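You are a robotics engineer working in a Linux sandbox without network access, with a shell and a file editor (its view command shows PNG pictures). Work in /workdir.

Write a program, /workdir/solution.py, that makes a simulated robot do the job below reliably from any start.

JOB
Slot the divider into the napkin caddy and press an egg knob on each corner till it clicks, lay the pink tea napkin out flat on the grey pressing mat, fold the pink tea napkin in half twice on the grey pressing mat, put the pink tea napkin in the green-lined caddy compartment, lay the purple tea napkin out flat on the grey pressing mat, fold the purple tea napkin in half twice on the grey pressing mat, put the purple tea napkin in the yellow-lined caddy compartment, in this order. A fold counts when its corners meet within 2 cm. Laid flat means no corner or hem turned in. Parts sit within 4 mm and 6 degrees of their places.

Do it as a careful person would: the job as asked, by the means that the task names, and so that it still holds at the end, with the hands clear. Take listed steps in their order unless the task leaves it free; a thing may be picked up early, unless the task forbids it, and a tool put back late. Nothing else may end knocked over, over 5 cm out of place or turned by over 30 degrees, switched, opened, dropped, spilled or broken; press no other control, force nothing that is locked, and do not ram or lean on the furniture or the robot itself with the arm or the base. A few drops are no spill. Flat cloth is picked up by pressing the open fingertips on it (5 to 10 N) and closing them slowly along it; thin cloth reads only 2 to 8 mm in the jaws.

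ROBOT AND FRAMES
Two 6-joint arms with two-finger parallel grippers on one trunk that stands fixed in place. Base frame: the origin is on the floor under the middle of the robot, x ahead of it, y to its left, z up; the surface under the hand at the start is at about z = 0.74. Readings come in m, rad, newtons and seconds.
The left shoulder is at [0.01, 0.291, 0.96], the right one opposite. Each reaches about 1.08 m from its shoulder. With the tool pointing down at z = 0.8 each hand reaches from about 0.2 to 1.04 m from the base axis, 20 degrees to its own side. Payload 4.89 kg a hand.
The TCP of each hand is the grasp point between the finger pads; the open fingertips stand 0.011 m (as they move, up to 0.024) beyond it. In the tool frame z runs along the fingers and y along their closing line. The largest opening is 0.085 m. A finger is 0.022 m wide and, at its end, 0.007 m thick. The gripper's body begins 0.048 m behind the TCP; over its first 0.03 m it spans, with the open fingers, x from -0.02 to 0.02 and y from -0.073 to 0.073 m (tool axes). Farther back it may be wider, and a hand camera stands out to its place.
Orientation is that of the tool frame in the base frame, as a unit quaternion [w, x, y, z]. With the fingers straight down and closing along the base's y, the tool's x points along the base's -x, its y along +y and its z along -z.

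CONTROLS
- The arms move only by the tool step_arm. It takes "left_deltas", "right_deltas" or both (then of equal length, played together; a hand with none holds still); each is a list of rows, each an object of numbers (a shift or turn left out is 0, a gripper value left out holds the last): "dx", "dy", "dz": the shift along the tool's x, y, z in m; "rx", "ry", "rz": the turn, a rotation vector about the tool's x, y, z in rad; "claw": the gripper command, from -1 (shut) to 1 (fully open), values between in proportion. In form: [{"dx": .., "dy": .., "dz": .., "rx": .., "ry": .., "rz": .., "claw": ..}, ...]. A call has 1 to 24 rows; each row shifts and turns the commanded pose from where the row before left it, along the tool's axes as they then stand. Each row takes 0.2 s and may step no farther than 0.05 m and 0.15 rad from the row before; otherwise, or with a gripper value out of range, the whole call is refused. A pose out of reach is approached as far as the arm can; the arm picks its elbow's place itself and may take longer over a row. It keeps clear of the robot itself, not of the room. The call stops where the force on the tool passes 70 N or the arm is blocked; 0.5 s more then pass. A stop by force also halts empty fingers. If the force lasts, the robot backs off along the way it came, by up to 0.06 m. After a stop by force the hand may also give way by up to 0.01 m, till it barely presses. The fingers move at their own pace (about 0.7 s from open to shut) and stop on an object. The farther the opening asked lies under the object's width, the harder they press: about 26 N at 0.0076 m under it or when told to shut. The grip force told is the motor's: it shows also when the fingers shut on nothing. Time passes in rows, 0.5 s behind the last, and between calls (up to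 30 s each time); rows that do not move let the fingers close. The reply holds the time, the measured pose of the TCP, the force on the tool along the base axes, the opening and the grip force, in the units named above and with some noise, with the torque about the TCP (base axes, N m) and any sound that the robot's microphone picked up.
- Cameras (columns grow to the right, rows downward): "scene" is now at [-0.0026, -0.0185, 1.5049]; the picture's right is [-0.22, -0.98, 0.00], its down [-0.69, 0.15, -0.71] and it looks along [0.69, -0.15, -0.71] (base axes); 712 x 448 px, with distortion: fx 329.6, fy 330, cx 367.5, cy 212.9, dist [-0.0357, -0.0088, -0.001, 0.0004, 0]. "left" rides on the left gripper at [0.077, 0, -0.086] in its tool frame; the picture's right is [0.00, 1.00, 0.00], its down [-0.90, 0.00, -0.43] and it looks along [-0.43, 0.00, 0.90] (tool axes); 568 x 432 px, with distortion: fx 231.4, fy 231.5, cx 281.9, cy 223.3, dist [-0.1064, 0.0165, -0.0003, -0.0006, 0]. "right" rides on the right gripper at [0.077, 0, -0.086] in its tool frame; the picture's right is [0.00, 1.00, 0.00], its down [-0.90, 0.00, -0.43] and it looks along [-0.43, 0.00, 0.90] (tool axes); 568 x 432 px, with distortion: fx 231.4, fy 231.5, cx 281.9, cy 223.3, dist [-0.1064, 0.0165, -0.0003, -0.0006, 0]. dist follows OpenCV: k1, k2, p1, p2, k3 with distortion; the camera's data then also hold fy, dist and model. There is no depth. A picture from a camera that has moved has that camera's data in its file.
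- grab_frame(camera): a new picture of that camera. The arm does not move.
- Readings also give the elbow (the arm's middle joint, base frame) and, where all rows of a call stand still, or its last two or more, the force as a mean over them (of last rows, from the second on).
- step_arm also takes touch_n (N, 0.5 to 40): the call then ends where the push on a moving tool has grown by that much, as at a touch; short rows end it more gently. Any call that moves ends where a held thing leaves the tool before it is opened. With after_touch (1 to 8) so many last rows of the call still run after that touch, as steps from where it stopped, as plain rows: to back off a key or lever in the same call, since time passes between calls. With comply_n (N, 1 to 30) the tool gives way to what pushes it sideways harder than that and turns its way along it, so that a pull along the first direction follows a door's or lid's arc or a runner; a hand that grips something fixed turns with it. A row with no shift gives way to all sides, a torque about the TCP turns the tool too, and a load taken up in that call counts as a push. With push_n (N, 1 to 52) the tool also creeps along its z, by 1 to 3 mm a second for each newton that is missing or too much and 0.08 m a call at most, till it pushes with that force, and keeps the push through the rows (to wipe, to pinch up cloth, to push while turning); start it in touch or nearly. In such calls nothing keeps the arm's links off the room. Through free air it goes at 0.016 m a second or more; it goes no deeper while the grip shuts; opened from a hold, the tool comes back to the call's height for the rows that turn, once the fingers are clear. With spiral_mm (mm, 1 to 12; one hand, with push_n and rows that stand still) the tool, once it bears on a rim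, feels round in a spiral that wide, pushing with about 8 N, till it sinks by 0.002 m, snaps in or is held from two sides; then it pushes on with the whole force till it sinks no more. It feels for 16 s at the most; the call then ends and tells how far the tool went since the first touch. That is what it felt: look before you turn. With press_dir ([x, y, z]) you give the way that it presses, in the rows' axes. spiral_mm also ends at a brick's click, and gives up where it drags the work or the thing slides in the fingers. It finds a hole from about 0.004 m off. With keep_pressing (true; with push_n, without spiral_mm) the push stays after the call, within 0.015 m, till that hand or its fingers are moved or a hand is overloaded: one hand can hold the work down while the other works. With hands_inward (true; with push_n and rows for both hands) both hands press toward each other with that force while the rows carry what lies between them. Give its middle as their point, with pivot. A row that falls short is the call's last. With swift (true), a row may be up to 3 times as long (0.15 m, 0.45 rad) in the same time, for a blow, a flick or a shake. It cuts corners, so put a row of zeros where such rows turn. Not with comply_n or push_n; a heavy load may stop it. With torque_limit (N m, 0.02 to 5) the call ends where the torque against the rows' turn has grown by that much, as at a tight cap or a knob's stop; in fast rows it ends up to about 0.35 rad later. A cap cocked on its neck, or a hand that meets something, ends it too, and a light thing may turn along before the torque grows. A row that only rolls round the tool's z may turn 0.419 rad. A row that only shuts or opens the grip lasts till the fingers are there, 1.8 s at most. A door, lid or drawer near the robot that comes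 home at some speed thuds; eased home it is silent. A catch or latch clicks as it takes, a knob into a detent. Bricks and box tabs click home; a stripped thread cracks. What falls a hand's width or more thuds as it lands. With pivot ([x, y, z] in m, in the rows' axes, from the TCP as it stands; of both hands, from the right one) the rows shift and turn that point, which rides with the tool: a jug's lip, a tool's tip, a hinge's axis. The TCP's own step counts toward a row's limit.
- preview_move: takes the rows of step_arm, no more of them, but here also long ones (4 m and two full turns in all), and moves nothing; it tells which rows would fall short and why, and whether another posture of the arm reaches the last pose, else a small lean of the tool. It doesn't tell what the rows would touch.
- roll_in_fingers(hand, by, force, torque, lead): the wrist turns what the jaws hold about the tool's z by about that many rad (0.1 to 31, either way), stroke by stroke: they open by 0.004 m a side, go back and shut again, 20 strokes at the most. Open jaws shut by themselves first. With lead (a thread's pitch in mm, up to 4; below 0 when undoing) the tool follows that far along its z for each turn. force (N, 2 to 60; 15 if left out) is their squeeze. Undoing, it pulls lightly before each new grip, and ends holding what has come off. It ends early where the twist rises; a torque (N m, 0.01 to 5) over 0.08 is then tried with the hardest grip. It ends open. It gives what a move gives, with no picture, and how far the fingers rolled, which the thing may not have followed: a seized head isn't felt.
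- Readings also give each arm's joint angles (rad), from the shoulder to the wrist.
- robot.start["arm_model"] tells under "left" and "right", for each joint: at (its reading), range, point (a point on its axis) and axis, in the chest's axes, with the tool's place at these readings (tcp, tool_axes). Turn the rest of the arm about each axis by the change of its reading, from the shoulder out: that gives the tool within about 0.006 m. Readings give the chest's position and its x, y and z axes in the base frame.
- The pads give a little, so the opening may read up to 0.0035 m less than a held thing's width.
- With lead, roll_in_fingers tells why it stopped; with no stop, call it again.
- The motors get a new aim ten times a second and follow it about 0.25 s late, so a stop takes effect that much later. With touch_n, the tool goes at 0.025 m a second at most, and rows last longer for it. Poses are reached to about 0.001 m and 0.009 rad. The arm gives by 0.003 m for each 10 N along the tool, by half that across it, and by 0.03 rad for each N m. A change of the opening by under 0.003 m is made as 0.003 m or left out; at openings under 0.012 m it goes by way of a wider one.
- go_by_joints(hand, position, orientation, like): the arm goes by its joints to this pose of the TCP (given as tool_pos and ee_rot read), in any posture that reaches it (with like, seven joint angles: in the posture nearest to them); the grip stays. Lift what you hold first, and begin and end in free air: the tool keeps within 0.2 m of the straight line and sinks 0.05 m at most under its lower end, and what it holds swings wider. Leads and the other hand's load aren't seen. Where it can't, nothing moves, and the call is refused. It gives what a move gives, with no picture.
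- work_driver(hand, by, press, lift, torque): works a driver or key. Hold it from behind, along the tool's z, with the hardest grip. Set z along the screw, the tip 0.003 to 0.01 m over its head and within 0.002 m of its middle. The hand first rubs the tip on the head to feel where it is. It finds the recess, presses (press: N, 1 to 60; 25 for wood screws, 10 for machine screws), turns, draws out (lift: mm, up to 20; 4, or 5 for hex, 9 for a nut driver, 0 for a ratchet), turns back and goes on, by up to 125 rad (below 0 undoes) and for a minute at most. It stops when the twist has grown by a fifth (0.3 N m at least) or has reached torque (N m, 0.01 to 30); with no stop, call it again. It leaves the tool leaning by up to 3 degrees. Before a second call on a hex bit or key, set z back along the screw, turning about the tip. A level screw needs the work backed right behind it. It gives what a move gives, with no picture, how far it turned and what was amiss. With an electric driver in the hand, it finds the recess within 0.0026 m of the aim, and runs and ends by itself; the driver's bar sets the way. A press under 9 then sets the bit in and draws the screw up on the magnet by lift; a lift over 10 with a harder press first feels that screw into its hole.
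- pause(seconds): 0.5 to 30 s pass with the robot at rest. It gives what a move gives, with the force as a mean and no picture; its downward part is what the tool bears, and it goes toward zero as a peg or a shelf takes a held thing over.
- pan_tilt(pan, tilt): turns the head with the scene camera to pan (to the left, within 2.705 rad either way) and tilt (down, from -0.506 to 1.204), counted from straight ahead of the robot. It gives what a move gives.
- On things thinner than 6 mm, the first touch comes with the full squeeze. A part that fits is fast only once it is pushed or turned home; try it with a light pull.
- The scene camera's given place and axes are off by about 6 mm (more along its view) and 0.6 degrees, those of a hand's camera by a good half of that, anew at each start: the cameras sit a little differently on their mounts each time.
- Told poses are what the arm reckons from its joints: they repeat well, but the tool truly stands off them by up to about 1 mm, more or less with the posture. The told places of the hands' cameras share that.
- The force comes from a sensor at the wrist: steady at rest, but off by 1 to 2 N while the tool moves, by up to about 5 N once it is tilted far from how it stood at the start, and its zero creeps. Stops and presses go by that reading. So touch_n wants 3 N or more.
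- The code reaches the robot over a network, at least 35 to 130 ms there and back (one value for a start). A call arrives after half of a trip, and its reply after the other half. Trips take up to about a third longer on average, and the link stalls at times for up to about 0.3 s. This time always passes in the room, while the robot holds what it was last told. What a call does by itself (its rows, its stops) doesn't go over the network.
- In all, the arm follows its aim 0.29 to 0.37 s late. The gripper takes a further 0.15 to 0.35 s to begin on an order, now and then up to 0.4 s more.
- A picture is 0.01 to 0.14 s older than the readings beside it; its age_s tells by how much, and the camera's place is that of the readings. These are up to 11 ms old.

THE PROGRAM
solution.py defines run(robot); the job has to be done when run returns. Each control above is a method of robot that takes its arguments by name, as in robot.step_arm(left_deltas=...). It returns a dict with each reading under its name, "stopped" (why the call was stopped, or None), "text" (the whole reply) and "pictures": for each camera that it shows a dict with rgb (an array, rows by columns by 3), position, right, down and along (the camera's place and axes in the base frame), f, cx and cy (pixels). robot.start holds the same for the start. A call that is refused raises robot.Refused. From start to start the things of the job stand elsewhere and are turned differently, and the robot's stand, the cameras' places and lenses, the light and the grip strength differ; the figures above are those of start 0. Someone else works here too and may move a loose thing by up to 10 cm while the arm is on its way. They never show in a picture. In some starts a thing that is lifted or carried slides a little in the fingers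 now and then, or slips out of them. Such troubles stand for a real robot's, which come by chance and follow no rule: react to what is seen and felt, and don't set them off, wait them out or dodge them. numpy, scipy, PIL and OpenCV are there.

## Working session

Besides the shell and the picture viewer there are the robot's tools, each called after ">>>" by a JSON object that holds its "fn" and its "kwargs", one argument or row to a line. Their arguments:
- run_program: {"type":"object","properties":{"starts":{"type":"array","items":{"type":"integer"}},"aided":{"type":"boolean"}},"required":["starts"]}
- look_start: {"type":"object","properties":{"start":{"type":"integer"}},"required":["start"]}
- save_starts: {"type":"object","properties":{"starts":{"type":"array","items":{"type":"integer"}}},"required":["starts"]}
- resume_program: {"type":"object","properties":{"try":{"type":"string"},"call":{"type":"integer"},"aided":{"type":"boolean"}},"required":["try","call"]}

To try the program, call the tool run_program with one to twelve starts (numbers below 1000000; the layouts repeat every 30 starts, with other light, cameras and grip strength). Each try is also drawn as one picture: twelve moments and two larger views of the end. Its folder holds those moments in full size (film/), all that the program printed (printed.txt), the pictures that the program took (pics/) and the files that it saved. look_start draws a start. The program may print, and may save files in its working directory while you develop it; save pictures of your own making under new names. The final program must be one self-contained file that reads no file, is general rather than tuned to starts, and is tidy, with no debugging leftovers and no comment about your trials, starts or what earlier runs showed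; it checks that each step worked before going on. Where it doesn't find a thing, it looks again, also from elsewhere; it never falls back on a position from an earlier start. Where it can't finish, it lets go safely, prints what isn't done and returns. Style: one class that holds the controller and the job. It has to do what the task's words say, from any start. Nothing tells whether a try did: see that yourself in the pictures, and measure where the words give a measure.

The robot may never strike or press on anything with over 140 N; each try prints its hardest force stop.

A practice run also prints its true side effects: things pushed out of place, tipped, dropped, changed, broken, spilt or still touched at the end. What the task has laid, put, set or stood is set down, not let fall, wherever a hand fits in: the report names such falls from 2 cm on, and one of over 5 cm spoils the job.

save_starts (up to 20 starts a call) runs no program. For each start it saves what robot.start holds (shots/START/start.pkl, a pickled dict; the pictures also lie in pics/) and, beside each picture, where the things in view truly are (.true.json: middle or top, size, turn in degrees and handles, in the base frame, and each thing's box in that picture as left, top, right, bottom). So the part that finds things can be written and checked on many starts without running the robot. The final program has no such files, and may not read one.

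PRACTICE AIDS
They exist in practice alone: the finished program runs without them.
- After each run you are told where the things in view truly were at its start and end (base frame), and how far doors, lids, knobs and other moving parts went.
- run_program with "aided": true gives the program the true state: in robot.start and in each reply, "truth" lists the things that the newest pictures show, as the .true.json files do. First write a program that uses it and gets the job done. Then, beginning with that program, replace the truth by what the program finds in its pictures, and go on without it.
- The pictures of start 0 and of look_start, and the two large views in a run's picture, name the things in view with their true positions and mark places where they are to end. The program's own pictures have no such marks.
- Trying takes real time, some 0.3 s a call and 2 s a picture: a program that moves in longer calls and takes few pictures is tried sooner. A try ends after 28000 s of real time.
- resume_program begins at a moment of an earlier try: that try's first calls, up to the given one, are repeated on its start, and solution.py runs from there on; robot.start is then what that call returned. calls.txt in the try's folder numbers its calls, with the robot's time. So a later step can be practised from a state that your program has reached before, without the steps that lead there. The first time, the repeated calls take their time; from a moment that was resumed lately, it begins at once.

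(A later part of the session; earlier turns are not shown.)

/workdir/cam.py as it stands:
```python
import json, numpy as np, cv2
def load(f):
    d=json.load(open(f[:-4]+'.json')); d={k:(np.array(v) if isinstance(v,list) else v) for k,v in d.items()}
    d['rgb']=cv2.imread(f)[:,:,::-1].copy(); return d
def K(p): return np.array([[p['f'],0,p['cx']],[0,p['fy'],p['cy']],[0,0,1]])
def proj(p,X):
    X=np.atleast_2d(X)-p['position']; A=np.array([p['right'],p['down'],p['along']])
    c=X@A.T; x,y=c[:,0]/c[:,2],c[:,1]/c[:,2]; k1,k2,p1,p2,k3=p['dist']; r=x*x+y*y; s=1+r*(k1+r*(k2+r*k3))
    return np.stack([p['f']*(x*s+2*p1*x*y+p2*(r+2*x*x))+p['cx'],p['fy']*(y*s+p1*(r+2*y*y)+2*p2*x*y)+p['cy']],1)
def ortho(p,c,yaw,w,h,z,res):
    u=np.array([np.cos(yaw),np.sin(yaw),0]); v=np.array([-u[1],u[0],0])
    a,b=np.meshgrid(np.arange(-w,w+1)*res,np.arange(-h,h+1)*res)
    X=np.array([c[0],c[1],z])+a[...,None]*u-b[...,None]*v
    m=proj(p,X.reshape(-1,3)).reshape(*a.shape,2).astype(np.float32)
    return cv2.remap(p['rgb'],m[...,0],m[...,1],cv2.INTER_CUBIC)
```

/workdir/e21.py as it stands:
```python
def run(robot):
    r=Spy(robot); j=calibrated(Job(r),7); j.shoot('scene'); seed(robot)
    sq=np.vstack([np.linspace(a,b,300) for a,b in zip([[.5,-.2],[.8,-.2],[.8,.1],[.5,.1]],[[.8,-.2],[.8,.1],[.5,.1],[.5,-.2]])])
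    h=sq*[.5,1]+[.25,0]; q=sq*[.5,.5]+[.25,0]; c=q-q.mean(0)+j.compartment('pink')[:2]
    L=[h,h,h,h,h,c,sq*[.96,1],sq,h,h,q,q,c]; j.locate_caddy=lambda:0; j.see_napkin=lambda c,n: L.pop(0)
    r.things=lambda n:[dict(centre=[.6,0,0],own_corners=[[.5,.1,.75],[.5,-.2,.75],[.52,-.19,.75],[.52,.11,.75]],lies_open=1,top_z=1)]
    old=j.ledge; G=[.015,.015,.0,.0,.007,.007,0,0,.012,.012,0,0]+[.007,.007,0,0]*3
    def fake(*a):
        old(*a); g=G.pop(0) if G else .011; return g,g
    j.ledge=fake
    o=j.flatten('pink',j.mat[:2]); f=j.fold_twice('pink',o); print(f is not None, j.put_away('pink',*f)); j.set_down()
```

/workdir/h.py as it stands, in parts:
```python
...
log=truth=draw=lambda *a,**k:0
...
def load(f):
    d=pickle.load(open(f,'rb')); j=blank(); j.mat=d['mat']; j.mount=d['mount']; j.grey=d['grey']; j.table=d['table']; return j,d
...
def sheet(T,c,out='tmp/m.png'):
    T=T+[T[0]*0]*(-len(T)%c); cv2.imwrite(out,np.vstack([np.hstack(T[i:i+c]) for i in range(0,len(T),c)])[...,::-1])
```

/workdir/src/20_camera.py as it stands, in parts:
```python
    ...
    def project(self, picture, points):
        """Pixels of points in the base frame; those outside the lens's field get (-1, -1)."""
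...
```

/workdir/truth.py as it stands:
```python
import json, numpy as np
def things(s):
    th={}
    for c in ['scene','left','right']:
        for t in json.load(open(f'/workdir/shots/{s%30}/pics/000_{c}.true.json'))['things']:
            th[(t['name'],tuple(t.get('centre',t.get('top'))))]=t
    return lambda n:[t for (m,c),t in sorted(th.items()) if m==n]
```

```bash
cd /workdir && cat h.py mont.py; grep -h "STEP fold_second" -A1 runs/053_start*/log.txt | head -0; python3 - <<'E'
import glob,re
for d in sorted(glob.glob('runs/053_start*')):
    L=[l for l in open(d+'/log.txt') if not l.startswith('  . ')]
    for i,l in enumerate(L):
        if l.startswith('STEP fold_second') and i+1<len(L):
            pre=[x for x in L[:i] if x.startswith('SEE')][-1]
            b=[x for x in L[:i] if x.startswith('BITE')][-1]
            led=[x for x in L[:i] if x.startswith('LEDGE')][-4:]
            print(d[-2:],l.split()[2],re.search(r'\{.*',l).group(0).replace("'",''),re.findall(r'\(([-\d.]+),',b),'pre',pre.split()[1],pre[pre.find('PAIRS')+6:].strip(),'led',[x[6:x.find(']')+1] for x in led[:2]],'\n      ->',' '.join(L[i+1].split()[1:2]+L[i+1].split()[4:]))
E
```

```text
# offline harness: real source + saved pictures
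import sys,pickle,numpy as np,cv2,glob,os,json
from cam import load as _load
from truth import things
np.set_printoptions(precision=4, suppress=True, linewidth=170)
log=truth=draw=lambda *a,**k:0
exec(''.join(open(f).read() for f in sorted(glob.glob('/workdir/src/*.py'))))
def blank():
    j=Job.__new__(Job); j.mount={c:np.zeros(6) for c in ('scene',)+HANDS}; j.grey={c:np.array([.05,.15]) for c in j.mount}; j.table=j.mat=j.caddy=None; return j
def pic(f,jaws=.085):
    p=_load(f); p['name']=f[:-4].split('_')[-1]
    if p['name']!='scene':
        a=np.arctan2(.43,.9); A=np.array([[0,1,0],[-np.cos(a),0,-np.sin(a)],[-np.sin(a),0,np.cos(a)]])
        R=Rotation.from_matrix(np.array([p['right'],p['down'],p['along']]).T@A); p.update(jaws=jaws,tool=(p['position']-R.apply(HAND_CAMERA),R))
    return p
def files(run): return [f for f in sorted(glob.glob(run+'/pics/*.png'),key=lambda f:int(os.path.basename(f).split('_')[0])) if '/000_' not in f]
def surveyed(run):
    c=run+'/survey.pkl'; j=blank()
    if os.path.exists(c): j.__dict__.update(pickle.load(open(c,'rb'))); return j
    P=[pic(f) for f in files(run)[:7]]; j.mat=j.spot_mat(P[0]); j.table=j.spot_table(P[0]); j.calibrate(P); j.table=j.spot_table(P[0])
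    pickle.dump(j.__dict__,open(c,'wb')); return j
def load(f):
    d=pickle.load(open(f,'rb')); j=blank(); j.mat=d['mat']; j.mount=d['mount']; j.grey=d['grey']; j.table=d['table']; return j,d
def ortho(j,p,c,half,z,cell):
    v=j.overhead(p,c,half,z,cell); return v,np.ascontiguousarray(np.clip(v['rgb'],0,255).astype(np.uint8))
def px(v,p): return tuple(np.round((np.array(p[:2])-v['xy'][0,0])/v['cell']).astype(int).tolist())
def up(im,text=''):
    im=np.ascontiguousarray(im.transpose(1,0,2)[::-1,::-1]); cv2.putText(im,text,(4,14),0,0.45,(255,255,0),1); return im
def sheet(T,c,out='tmp/m.png'):
    T=T+[T[0]*0]*(-len(T)%c); cv2.imwrite(out,np.vstack([np.hstack(T[i:i+c]) for i in range(0,len(T),c)])[...,::-1])
import sys, cv2, numpy as np
# usage: mont.py out cols scale files...
out, cols, sc = sys.argv[1], int(sys.argv[2]), float(sys.argv[3])
ims=[]
for f in sys.argv[4:]:
    crop=None
    if ':' in f:
        f,c=f.split(':'); crop=[int(x) for x in c.split(',')]
    im=cv2.imread(f)
    if crop: im=im[crop[1]:crop[3],crop[0]:crop[2]]
    im=cv2.resize(im,None,fx=sc,fy=sc,interpolation=cv2.INTER_CUBIC if sc>1 else cv2.INTER_AREA)
    cv2.putText(im,f.split('/')[-1][:-4],(4,14),0,0.5,(0,255,255),1)
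    ims.append(im)
H=max(i.shape[0] for i in ims); W=max(i.shape[1] for i in ims)
rows=(len(ims)+cols-1)//cols
M=np.zeros((H*rows,W*cols,3),np.uint8)
for k,i in enumerate(ims):
    M[k//cols*H:k//cols*H+i.shape[0],k%cols*W:k%cols*W+i.shape[1]]=i
cv2.imwrite(out,M)
61 left {w: 0.044, tilt: 0.0, ledge: 0.005} ['1.9', '7.6'] pre 18 [[-17, 5, 0], [-5, -5, 8]] led ['[0, 0]', '[0, 0]'] 
      -> 19 0.33 0.32 box [207, 193] top 0.771 Z [7, 1, 8, 1]
61 left {w: 0.044, tilt: 0.0, ledge: 0.005} ['1.9', '2.4'] pre 40 [[3, 5, 7], [2, -7, 14]] led ['[4, 8]', '[2, 6]'] 
      -> 41 0.26 0.25 box [165, 149] top 0.784 FOUR 23 [[-5, -2, 1], [-9, 1, -5], [7, -1, -5], [8, 1, 11]]
61 left {w: 0.044, tilt: 0.45, ledge: 0.009} ['1.9', '1.9'] pre 60 [[-8, 0, 3], [10, -5, 4]] led ['[11, 11]', '[10, 11]'] 
      -> 61 0.28 0.27 box [170, 164] top 0.77 FOUR 36 [[9, -10, -1], [8, -8, 0], [-21, 11, -2], [2, 6, 3]]
62 left {w: 0.038, tilt: 0.0, ledge: 0.005} ['2.7', '2.3'] pre 16 [[2, 5, 11], [8, 5, 7]] led ['[8, 8]', '[6, 8]'] 
      -> 17 0.33 0.31 box [204, 193] top 0.764 PAIRS [[10, -7, 0], [9, -32, 8]]
62 left {w: 0.044, tilt: 0.45, ledge: 0.009} ['2.3', '8.4'] pre 33 [[9, 2, 5], [8, 2, 1]] led ['[9, 7]', '[9, 9]'] 
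      -> 34 0.36 0.35 box [214, 208] top 0.773 Z [3, 1, 3, 4]
62 left {w: 0.038, tilt: 0.45, ledge: 0.005} ['2.3', '1.5'] pre 53 [[0, 5, 5], [5, -3, 0]] led ['[6, 8]', '[3, 6]'] 
      -> 54 0.30 0.29 box [173, 172] top 0.761 FOUR 46 [[3, -12, -1], [-18, 22, 2], [3, 3, -1], [12, -13, 0]]
63 left {w: 0.044, tilt: 0.0, ledge: 0.009} ['1.9', '1.9'] pre 15 [[13, -4, 6], [15, 12, 9]] led ['[12, 8]', '[11, 10]'] 
      -> 16 0.26 0.26 box [158, 158] top 0.772 FOUR 30 [[9, -10, -4], [-18, 3, 0], [-4, 11, 8], [11, -4, -5]]
63 left {w: 0.044, tilt: 0.0, ledge: 0.009} ['9.6', '1.9'] pre 32 [[10, -1, 4], [17, 4, 6]] led ['[8, 9]', '[11, 12]'] 
      -> 33 0.26 0.26 box [159, 152] top 0.769 FOUR 17 [[2, 2, -1], [-1, -10, 0], [-8, 2, 2], [8, 5, -2]]
63 left {w: 0.044, tilt: 0.0, ledge: 0.005} ['2.5', '1.9'] pre 49 [[-6, 4, 3], [12, -8, 3]] led ['[5, 11]', '[6, 10]'] 
      -> 50 0.32 0.32 box [212, 192] top 0.773 PAIRS [[1, -8, 0], [3, 5, 9]]
64 left {w: 0.044, tilt: 0.0, ledge: 0.009} ['2.1', '2.1'] pre 13 [[11, 2, 8], [-12, 0, 5]] led ['[12, 17]', '[9, 15]'] 
      -> 14 0.27 0.25 box [160, 155] top 0.768 FOUR 23 [[5, -7, -8], [2, -5, 2], [-5, -2, 7], [-4, 13, -1]]
64 left {w: 0.044, tilt: 0.45, ledge: 0.005} ['2.1', '6.8'] pre 46 [[12, -5, 15], [-13, 2, 2]] led ['[8, 5]', '[1, 5]'] 
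      -> 47 0.30 0.29 box [192, 178] top 0.78 PAIRS [[41, -37, 11], [-12, 26, 15], [-3, -5, 4], [38, -42, 15]]
65 left {w: 0.044, tilt: 0.45, ledge: 0.009} ['2.4', '2.0'] pre 10 [[6, -8, 13], [-6, -3, 5]] led ['[9, 11]', '[11, 11]'] 
      -> 11 0.28 0.27 box [173, 164] top 0.764 FOUR 42 [[13, -8, 12], [3, -6, -4], [-21, 12, -5], [5, 2, -5]]
65 left {w: 0.038, tilt: 0.0, ledge: 0.005} ['3.6', '4.4'] pre 32 [[6, 9, 6], [1, 6, 0]] led ['[6, 10]', '[6, 8]'] 
      -> 33 0.27 0.26 box [161, 158] top 0.76 FOUR 33 [[-9, 10, 6], [-5, 3, 1], [-3, -4, -4], [17, -8, -4]]
65 None {w: 0.044, tilt: 0.45, ledge: 0.009} ['0.0', '2.0'] pre 59 [[-5, -5, 3], [9, -8, 1]] led ['[10, 15]', '[10, 17]'] 
      -> [0.537, 0.26 0.768 FOUR 31 [[-11, -6, 13], [-7, -1, -4], [4, 5, -4], [15, 2, -4]]
68 left {w: 0.038, tilt: 0.45, ledge: 0.009} ['2.8', '2.4'] pre 13 [[7, -2, 6], [11, -4, 3]] led ['[10, 9]', '[8, 8]'] 
      -> 14 0.28 0.26 box [166, 155] top 0.758 FOUR 13 [[-6, 0, 0], [-5, 2, -1], [7, -4, -2], [4, 1, 2]]
68 left {w: 0.038, tilt: 0.45, ledge: 0.005} ['1.6', '1.6'] pre 33 [[4, -5, 5], [5, -3, 2]] led ['[6, 9]', '[5, 8]'] 
      -> 34 0.35 0.34 box [211, 200] top 0.774 PAIRS [[15, -52, 12], [2, 5, 1]]
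68 left {w: 0.044, tilt: 0.45, ledge: 0.005} ['2.4', '3.2'] pre 48 [[6, 9, 1], [9, 4, 2]] led ['[9, 8]', '[5, 8]'] 
      -> 49 0.27 0.26 box [161, 159] top 0.769 FOUR 21 [[-4, -5, 0], [11, -7, -3], [-2, 6, 3], [-6, 5, 2]]
73 right {w: 0.038, tilt: 0.45, ledge: 0.005} ['2.1', '2.1'] pre 14 [[-4, -8, 7], [7, 9, 5]] led ['[4, 9]', '[7, 9]'] 
      -> 15 0.27 0.27 box [160, 159] top 0.759 FOUR 12 [[1, -2, -3], [0, -2, -2], [-3, 6, -1], [3, -3, 6]]
73 right {w: 0.044, tilt: 0.0, ledge: 0.005} ['2.1', '3.2'] pre 55 [[-2, 15, 6], [6, 12, 13]] led ['[7, 7]', '[7, 9]'] 
      -> 56 0.28 0.27 box [169, 162] top 0.768 FOUR 35 [[10, 13, -4], [12, -6, -3], [-21, -5, -4], [0, -1, 13]]
78 left {w: 0.038, tilt: 0.0, ledge: 0.005} ['1.5', '3.3'] pre 12 [[-7, 3, 4], [9, -12, 3]] led ['[6, 8]', '[8, 9]'] 
      -> 13 0.27 0.26 box [162, 159] top 0.766 FOUR 17 [[-4, -4, 6], [1, 1, 5], [3, 0, -10], [0, 4, -3]]
78 left {w: 0.044, tilt: 0.0, ledge: 0.005} ['2.1', '7.2'] pre 39 [[4, 12, 3], [-1, -3, 2]] led ['[3, 0]', '[6, 7]'] 
      -> 40 0.34 0.33 box [214, 198] top 0.772 PAIRS [[3, -38, 3], [-26, 18, 1]]
78 left {w: 0.044, tilt: 0.0, ledge: 0.005} ['2.1', '1.5'] pre 55 [[11, -9, 7], [6, -1, 3]] led ['[5, 11]', '[5, 13]'] 
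      -> 56 0.26 0.26 box [157, 156] top 0.764 FOUR 20 [[-3, -2, 3], [-1, 1, 0], [4, -4, -10], [-1, 4, 8]]
80 left {w: 0.038, tilt: 0.0, ledge: 0.009} ['2.5', '2.5'] pre 12 [[10, 5, 4], [-8, -4, 0]] led ['[6, 8]', '[10, 9]'] 
      -> 13 0.27 0.26 box [160, 157] top 0.762 FOUR 12 [[-5, 0, -2], [6, 3, -5], [0, 0, 6], [-2, -3, 1]]
80 left {w: 0.044, tilt: 0.0, ledge: 0.009} ['2.5', '3.5'] pre 33 [[13, -4, 5], [7, 0, 5]] led ['[11, 9]', '[8, 8]'] 
      -> 34 0.27 0.27 box [160, 160] top 0.765 FOUR 11 [[-3, -6, -1], [5, -1, 5], [0, 3, -2], [-3, 3, 0]]
88 None {w: 0.044, tilt: 0.45, ledge: 0.005} ['0.0', '1.6'] pre 20 [[12, -9, 14], [3, 3, 6]] led ['[6, 5]', '[5, 5]'] 
      -> 21 0.43 0.42 box [256, 161] top 0.774 PAIRS [[14, -6, 14], [3, 3, 6]]
88 right {w: 0.044, tilt: 0.0, ledge: 0.005} ['2.3', '2.0'] pre 38 [[-2, 1, 10], [-4, 4, 1]] led ['[5, 8]', '[8, 9]'] 
      -> 39 0.27 0.25 box [165, 158] top 0.766 FOUR 21 [[1, 6, -11], [-5, -1, 8], [-2, 0, 8], [8, -4, -6]]
88 left {w: 0.044, tilt: 0.0, ledge: 0.005} ['2.0', '2.0'] pre 62 [[7, 1, 7], [4, 14, 17]] led ['[5, 1]', '[5, 11]'] 
      -> 63 0.29 0.28 box [175, 165] top 0.764 FOUR 31 [[1, 10, 0], [-5, -11, -1], [-13, -4, 2], [17, 5, -1]]
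90 right {w: 0.044, tilt: 0.45, ledge: 0.005} ['3.2', '2.3'] pre 14 [[13, 1, 11], [8, -1, 4]] led ['[8, 10]', '[7, 8]'] 
      -> 15 0.27 0.26 box [160, 157] top 0.764 FOUR 21 [[4, -6, 12], [-4, -1, -1], [-2, 4, -6], [3, 3, -7]]
90 right {w: 0.044, tilt: 0.0, ledge: 0.005} ['2.3', '2.0'] pre 43 [[7, 3, 3], [4, -4, 2]] led ['[5, 8]', '[7, 9]'] 
      -> 44 0.27 0.27 box [173, 162] top 0.767 FOUR 25 [[3, 14, -2], [5, 6, 4], [1, -11, -2], [-9, -8, 2]]
```

```bash
cd /workdir && R=runs/053_start; python3 mont.py tmp/m.png 4 1 ${R}61/d18.png ${R}61/d19.png ${R}62/d16.png ${R}62/d17.png ${R}62/d33.png ${R}62/d34.png ${R}63/d49.png ${R}63/d50.png ${R}68/d33.png ${R}68/d34.png ${R}78/d39.png ${R}78/d40.png ${R}62/d53.png ${R}62/d54.png ${R}65/d10.png ${R}65/d11.png
```

```text
(no output)
```

View /workdir/tmp/m.png

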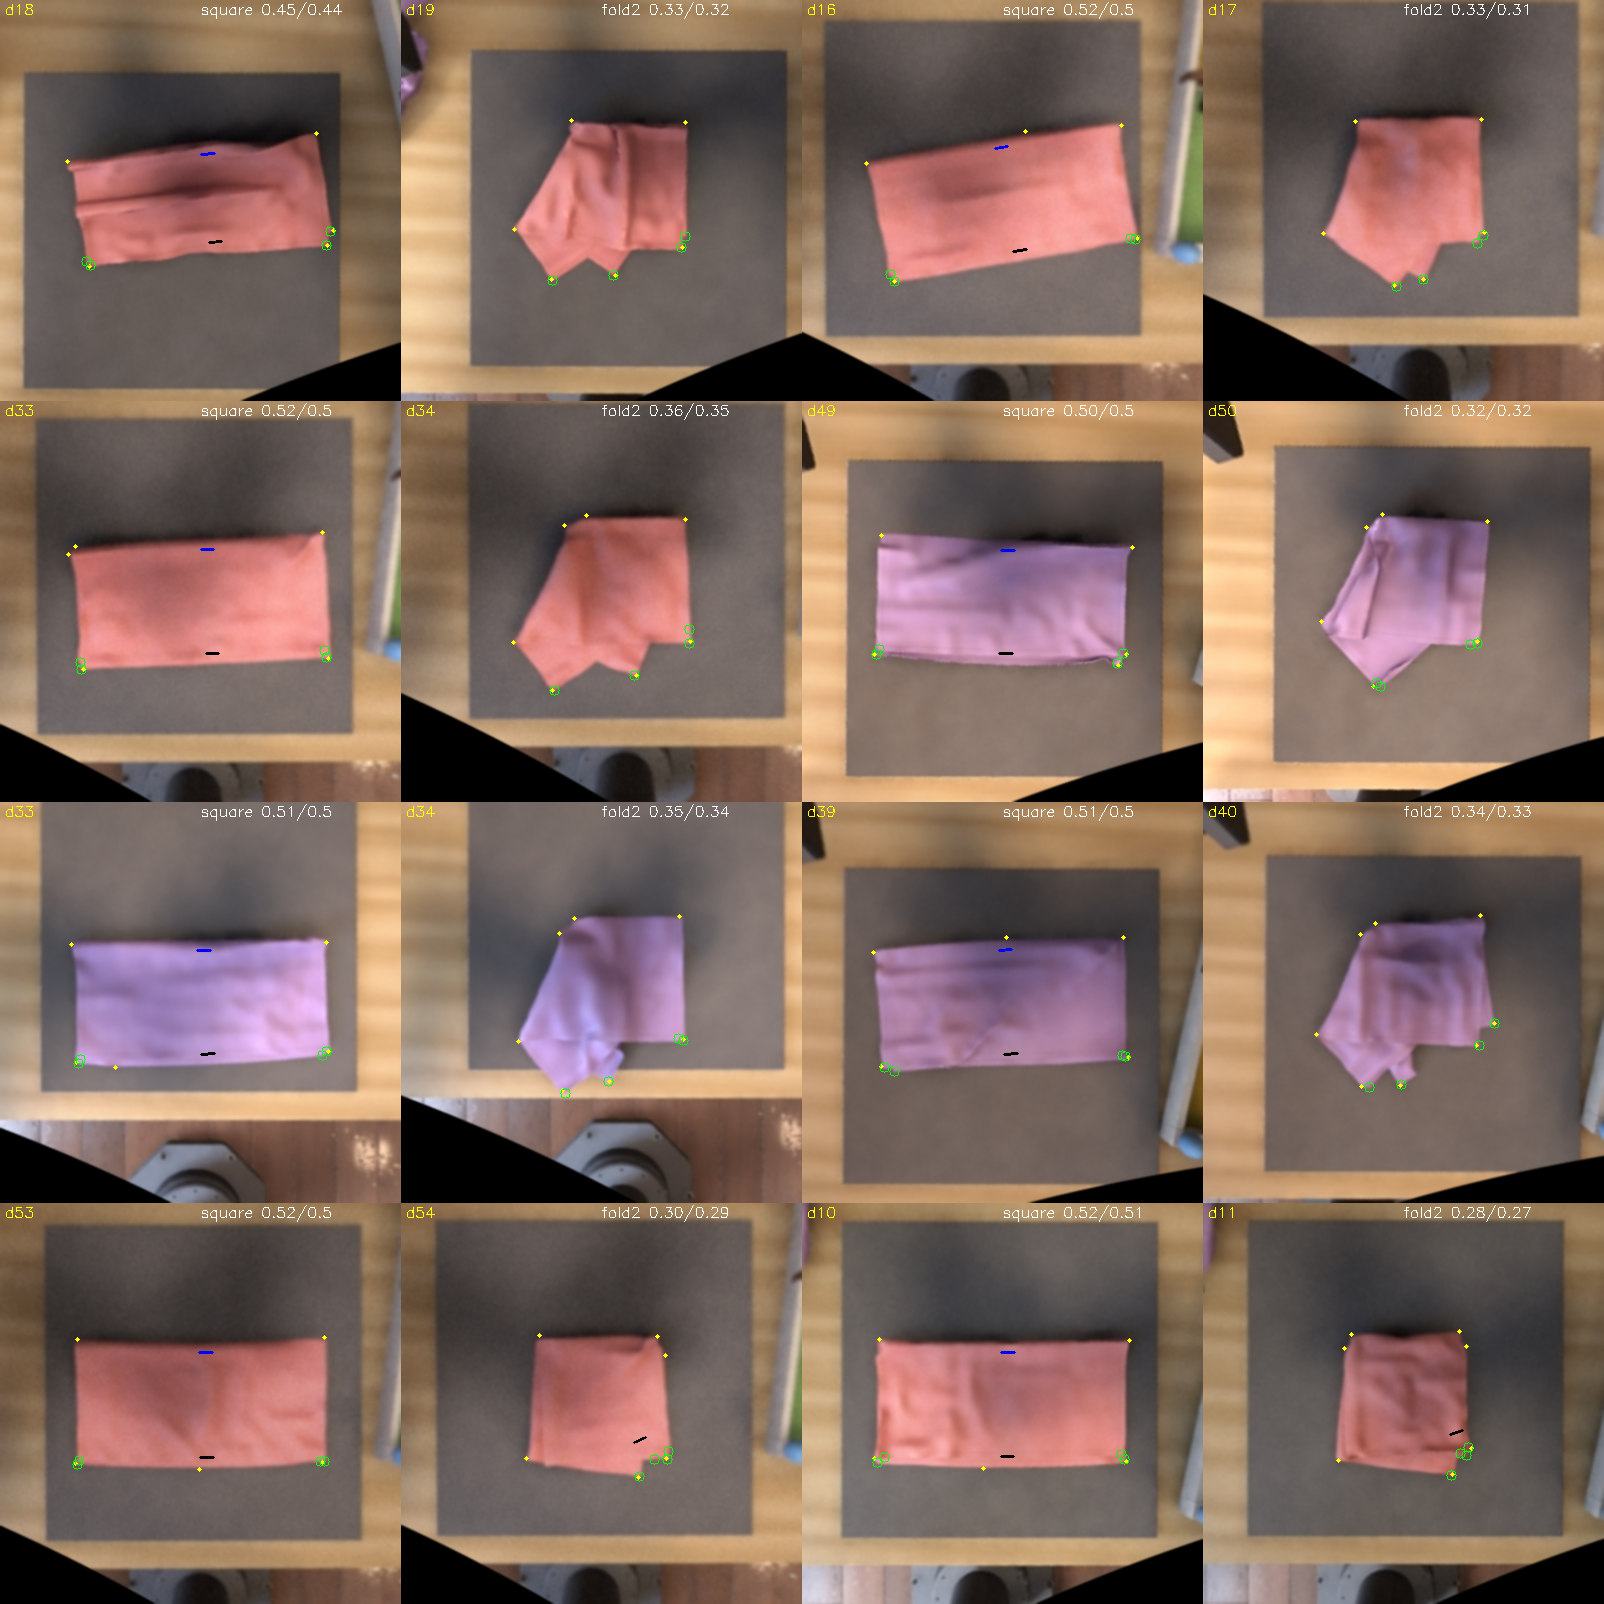

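```bash
cd /workdir; for f in e5 e6 e7 e8 e9 e10 e11 e12 e13 e14 e15 e16 e17 e18 e19 e20 e22 e23 e24 e25 e26; do echo "$f: $(grep -m2 -E '^#|\"\"\"' $f.py | tr '\n' ' ' | cut -c1-150) $(grep -oE 'def [a-z_0-9]+' $f.py | cut -c5- | tr '\n' ' ')"; done
```

```text
e5:  show run 
e6:  corners trial run 
e7:  show run 
e8:  show tip hem near_corners run both go 
e9:  run 
e10:  run 
e11:  run wrench 
e12:  run 
e13:  run 
e14:  run far 
e15:  grab2 at run 
e16:  run 
e17:  run which 
e18:  rows run 
e19:  run 
e20:  run 
e22:  run poses 
e23:  run 
e24:  run 
e25:  lifted let_down peek offsets rest spread4 run _see 
e26:  four run take grep: warning: stray \ before "
grep: warning: stray \ before "
grep: warning: stray \ before "
grep: warning: stray \ before "
grep: warning: stray \ before "
grep: warning: stray \ before "
grep: warning: stray \ before "
grep: warning: stray \ before "
grep: warning: stray \ before "
grep: warning: stray \ before "
grep: warning: stray \ before "
grep: warning: stray \ before "
grep: warning: stray \ before "
grep: warning: stray \ before "
grep: warning: stray \ before "
grep: warning: stray \ before "
grep: warning: stray \ before "
grep: warning: stray \ before "
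grep: warning: stray \ before "
grep: warning: stray \ before "
grep: warning: stray \ before "
grep: warning: stray \ before "
grep: warning: stray \ before "
grep: warning: stray \ before "
grep: warning: stray \ before "
grep: warning: stray \ before "
grep: warning: stray \ before "
grep: warning: stray \ before "
grep: warning: stray \ before "
grep: warning: stray \ before "
grep: warning: stray \ before "
grep: warning: stray \ before "
grep: warning: stray \ before "
grep: warning: stray \ before "
grep: warning: stray \ before "
grep: warning: stray \ before "
grep: warning: stray \ before "
grep: warning: stray \ before "
grep: warning: stray \ before "
grep: warning: stray \ before "
grep: warning: stray \ before "
grep: warning: stray \ before "
grep: warning: stray \ before "
grep: warning: stray \ before "
grep: warning: stray \ before "
grep: warning: stray \ before "
grep: warning: stray \ before "
grep: warning: stray \ before "
grep: warning: stray \ before "
grep: warning: stray \ before "
grep: warning: stray \ before "
grep: warning: stray \ before "
grep: warning: stray \ before "
grep: warning: stray \ before "
grep: warning: stray \ before "
grep: warning: stray \ before "
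grep: warning: stray \ before "
grep: warning: stray \ before "
grep: warning: stray \ before "
grep: warning: stray \ before "
grep: warning: stray \ before "
grep: warning: stray \ before "
grep: warning: stray \ before "
```

```bash
cd /workdir && python3 - <<'E'
import glob,re,numpy as np
def xy(l):
    m=re.search(r'FOUR (\d+) (.*)',l)
    if not m: return 'gross'
    C=np.array(eval(m.group(2)),float); return '%d/%s(z%d)'%(np.linalg.norm(C[:,None,:2]-C[:,:2],axis=2).max(),m.group(1),np.ptp(C[:,2]))
for d in sorted(glob.glob('runs/053_start*')):
    s=''
    for l in open(d+'/log.txt'):
        w=l.split()
        if not w or w[0]=='.': continue
        if w[0]=='SEE' and w[3]=='fold2': s+=' S%s:%s'%(w[1],xy(l))
        if w[0]=='SEE' and w[3]=='stow': s+=' | STOW%s:%s'%(w[1],xy(l))
        if w[0]=='PEEK' and w[2]!='square': s+=' p%s:%s'%(w[1],xy(l)); on=1
        if w[0]=='PEEK' and w[2]=='square': on=0
        if w[0]=='LEDGE' and on: s+=' '+w[1][1:-1]
        if w[0]=='NUDGE' and on: s+=' n'
        if w[0]=='STEP' and w[1]=='fold_second': s+='\n'+d[-2:]
    print(s,end='')
E
```

```text
61 S19:gross
61 S41:17/23(z16) p42:17/23(z16) 4 13 n p43:16/19(z16) 4 5 S44:16/19(z16) | STOW45:21/24(z15) p46:21/24(z15) 15 16 n p47:20/25(z16) 14 19 n p48:18/36(z31) 13 18 n p49:18/45(z42) 5 14
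61 S61:36/36(z5) p62:36/36(z5) 13 20 n p63:43/43(z4) 6 14 n p64:49/49(z3) 4 11 n p65:54/54(z4) 4 10 S66:54/54(z4)
62 S17:gross
62 S34:gross
62 S54:46/46(z3) p55:46/46(z3) 21 16 n p56:57/57(z4) 0 999 p57:57/57(z4) -1 999 p58:57/57(z4) 0 999
63 S16:29/30(z13) p17:29/30(z13) 15 10 n p18:33/33(z14) 2 7 S19:33/33(z14) | STOW20:33/33(z14)
63 S33:17/17(z4) p34:17/17(z4) 9 0 n p35:18/18(z6) 6 0 S36:18/18(z6) | STOW37:17/17(z10) p38:17/17(z10) 6 5
63 S50:gross
64 S14:21/23(z15) p15:21/23(z15) 15 1 n p16:11/15(z12) 4 2 S17:11/15(z12) | STOW18:49/49(z15) p19:49/49(z15) 37 28 n p20:43/55(z34) 28 11 n p21:31/52(z42) 21 59 n p22:25/54(z48) 999 63
64 S47:gross
65 S11:39/42(z17) p12:39/42(z17) -1 25 n p13:37/37(z14) -1 9 S14:37/37(z14) | STOW15:25/29(z15) p16:25/29(z15) -1 13 n p17:25/30(z16) 0 13 n p18:24/28(z15) 0 12 n p19:27/31(z17) 1 12
65 S33:31/33(z10) p34:31/33(z10) 6 0 S35:31/33(z10) | STOW36:40/40(z11) p37:40/40(z11) 1 18 n p38:36/36(z10) 999 21 p39:36/36(z10) 0 23 n p40:40/42(z29) 999 12
65
68 S14:13/13(z4) p15:13/13(z4) 1 7 S16:13/13(z4) | STOW17:16/17(z7) p18:16/17(z7) 10 37 n p19:14/35(z32) 8 8 n p20:14/37(z35) 7 8 n p21:13/37(z35) 10 6
68 S34:gross
68 S49:20/21(z6) p50:20/21(z6) 8 2 S51:20/21(z6) | STOW52:34/35(z7) p53:34/35(z7) 32 22 n p54:33/35(z12) 25 18 n p55:28/29(z10) 19 7 n p56:28/30(z11) 999 999
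73 S15:10/12(z9) p16:10/12(z9) 3 9 S17:10/12(z9) | STOW18:11/18(z14) p19:11/18(z14) 5 1
73 S56:35/35(z17) p57:35/35(z17) 12 11 n p58:40/40(z16) 11 4 n p59:45/45(z16) 10 4 n p60:46/46(z16) 7 42
78 S13:8/17(z16) p14:8/17(z16) 4 4 S15:8/17(z16) | STOW16:24/25(z20) p17:24/25(z20) 8 48 n p18:14/33(z30) 12 22 n p19:10/44(z43) 19 0 n p20:10/44(z44) 7 0
78 S40:gross
78 S56:9/20(z18) p57:9/20(z18) 0 2 S58:9/20(z18) | STOW59:18/24(z16) p60:18/24(z16) 9 16 n p61:17/22(z16) 5 16 n p62:19/23(z17) 12 15 n p63:23/29(z23) -2 4
80 S13:11/12(z11) p14:11/12(z11) 5 3 S15:11/12(z11) | STOW16:30/31(z10) p17:30/31(z10) -3 43 n p18:22/27(z27) -1 14 n p19:22/31(z30) -1 10 n p20:24/36(z34) 999 3
80 S34:9/11(z7) p35:9/11(z7) 4 4 S36:9/11(z7) | STOW37:17/19(z8) p38:17/19(z8) 11 10 n p39:19/19(z8) 11 10 n p40:18/19(z8) 11 12 n p41:14/19(z15) 11 7
88
88 S39:13/21(z19) p40:13/21(z19) 2 5 S41:13/21(z19) | STOW42:gross
88 S63:31/31(z3) p64:31/31(z3) 3 1 S65:31/31(z3) | STOW66:34/34(z5) p67:34/34(z5) -1 16 n p68:20/30(z24) 0 3
90 S15:11/21(z19) p16:11/21(z19) 4 4 S17:11/21(z19) | STOW18:19/26(z18) p19:19/26(z18) 14 0 n p20:18/25(z17) 13 0 n p21:15/23(z18) 18 0 n p22:10/26(z25) 6 1
90 S44:25/25(z6) p45:25/25(z6) 11 8 n p46:29/29(z5) 4 8 S47:29/29(z5) | STOW48:26/27(z8) p49:26/27(z8) 13 -2 n p50:27/27(z7) 13 -2 n p51:24/24(z6) 12 -1 n p52:22/25(z14) 9 1
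```

```bash
cd /workdir && cat > t34.py <<'E'
from h import *
T=[]
for f in sys.argv[2:]:
    s,n=f.split('/'); j,d=load('runs/%s_start%s/%s.pkl'%(sys.argv[1],s,n)); im=cv2.resize(d['pic']['rgb'],None,fx=1.5,fy=1.5,interpolation=cv2.INTER_CUBIC)
    for k,c in enumerate(d['nap']['own_corners']):
        u=j.project(d['pic'],np.array(c))*1.5; cv2.circle(im,tuple(u.round().astype(int).tolist()),3,(0,255,0),1)
    im=np.ascontiguousarray(im[20:420,226:626]); cv2.putText(im,f,(4,14),0,.5,(255,255,0),1); T.append(im)
sheet(T,4)
E
python3 t34.py 053 68/c15 68/c18 68/c19 68/c21 78/c14 78/c17 78/c18 78/c20 80/c14 80/c17 80/c35 80/c38 90/c16 90/c19 90/c45 90/c49
```

```text
(no output)
```

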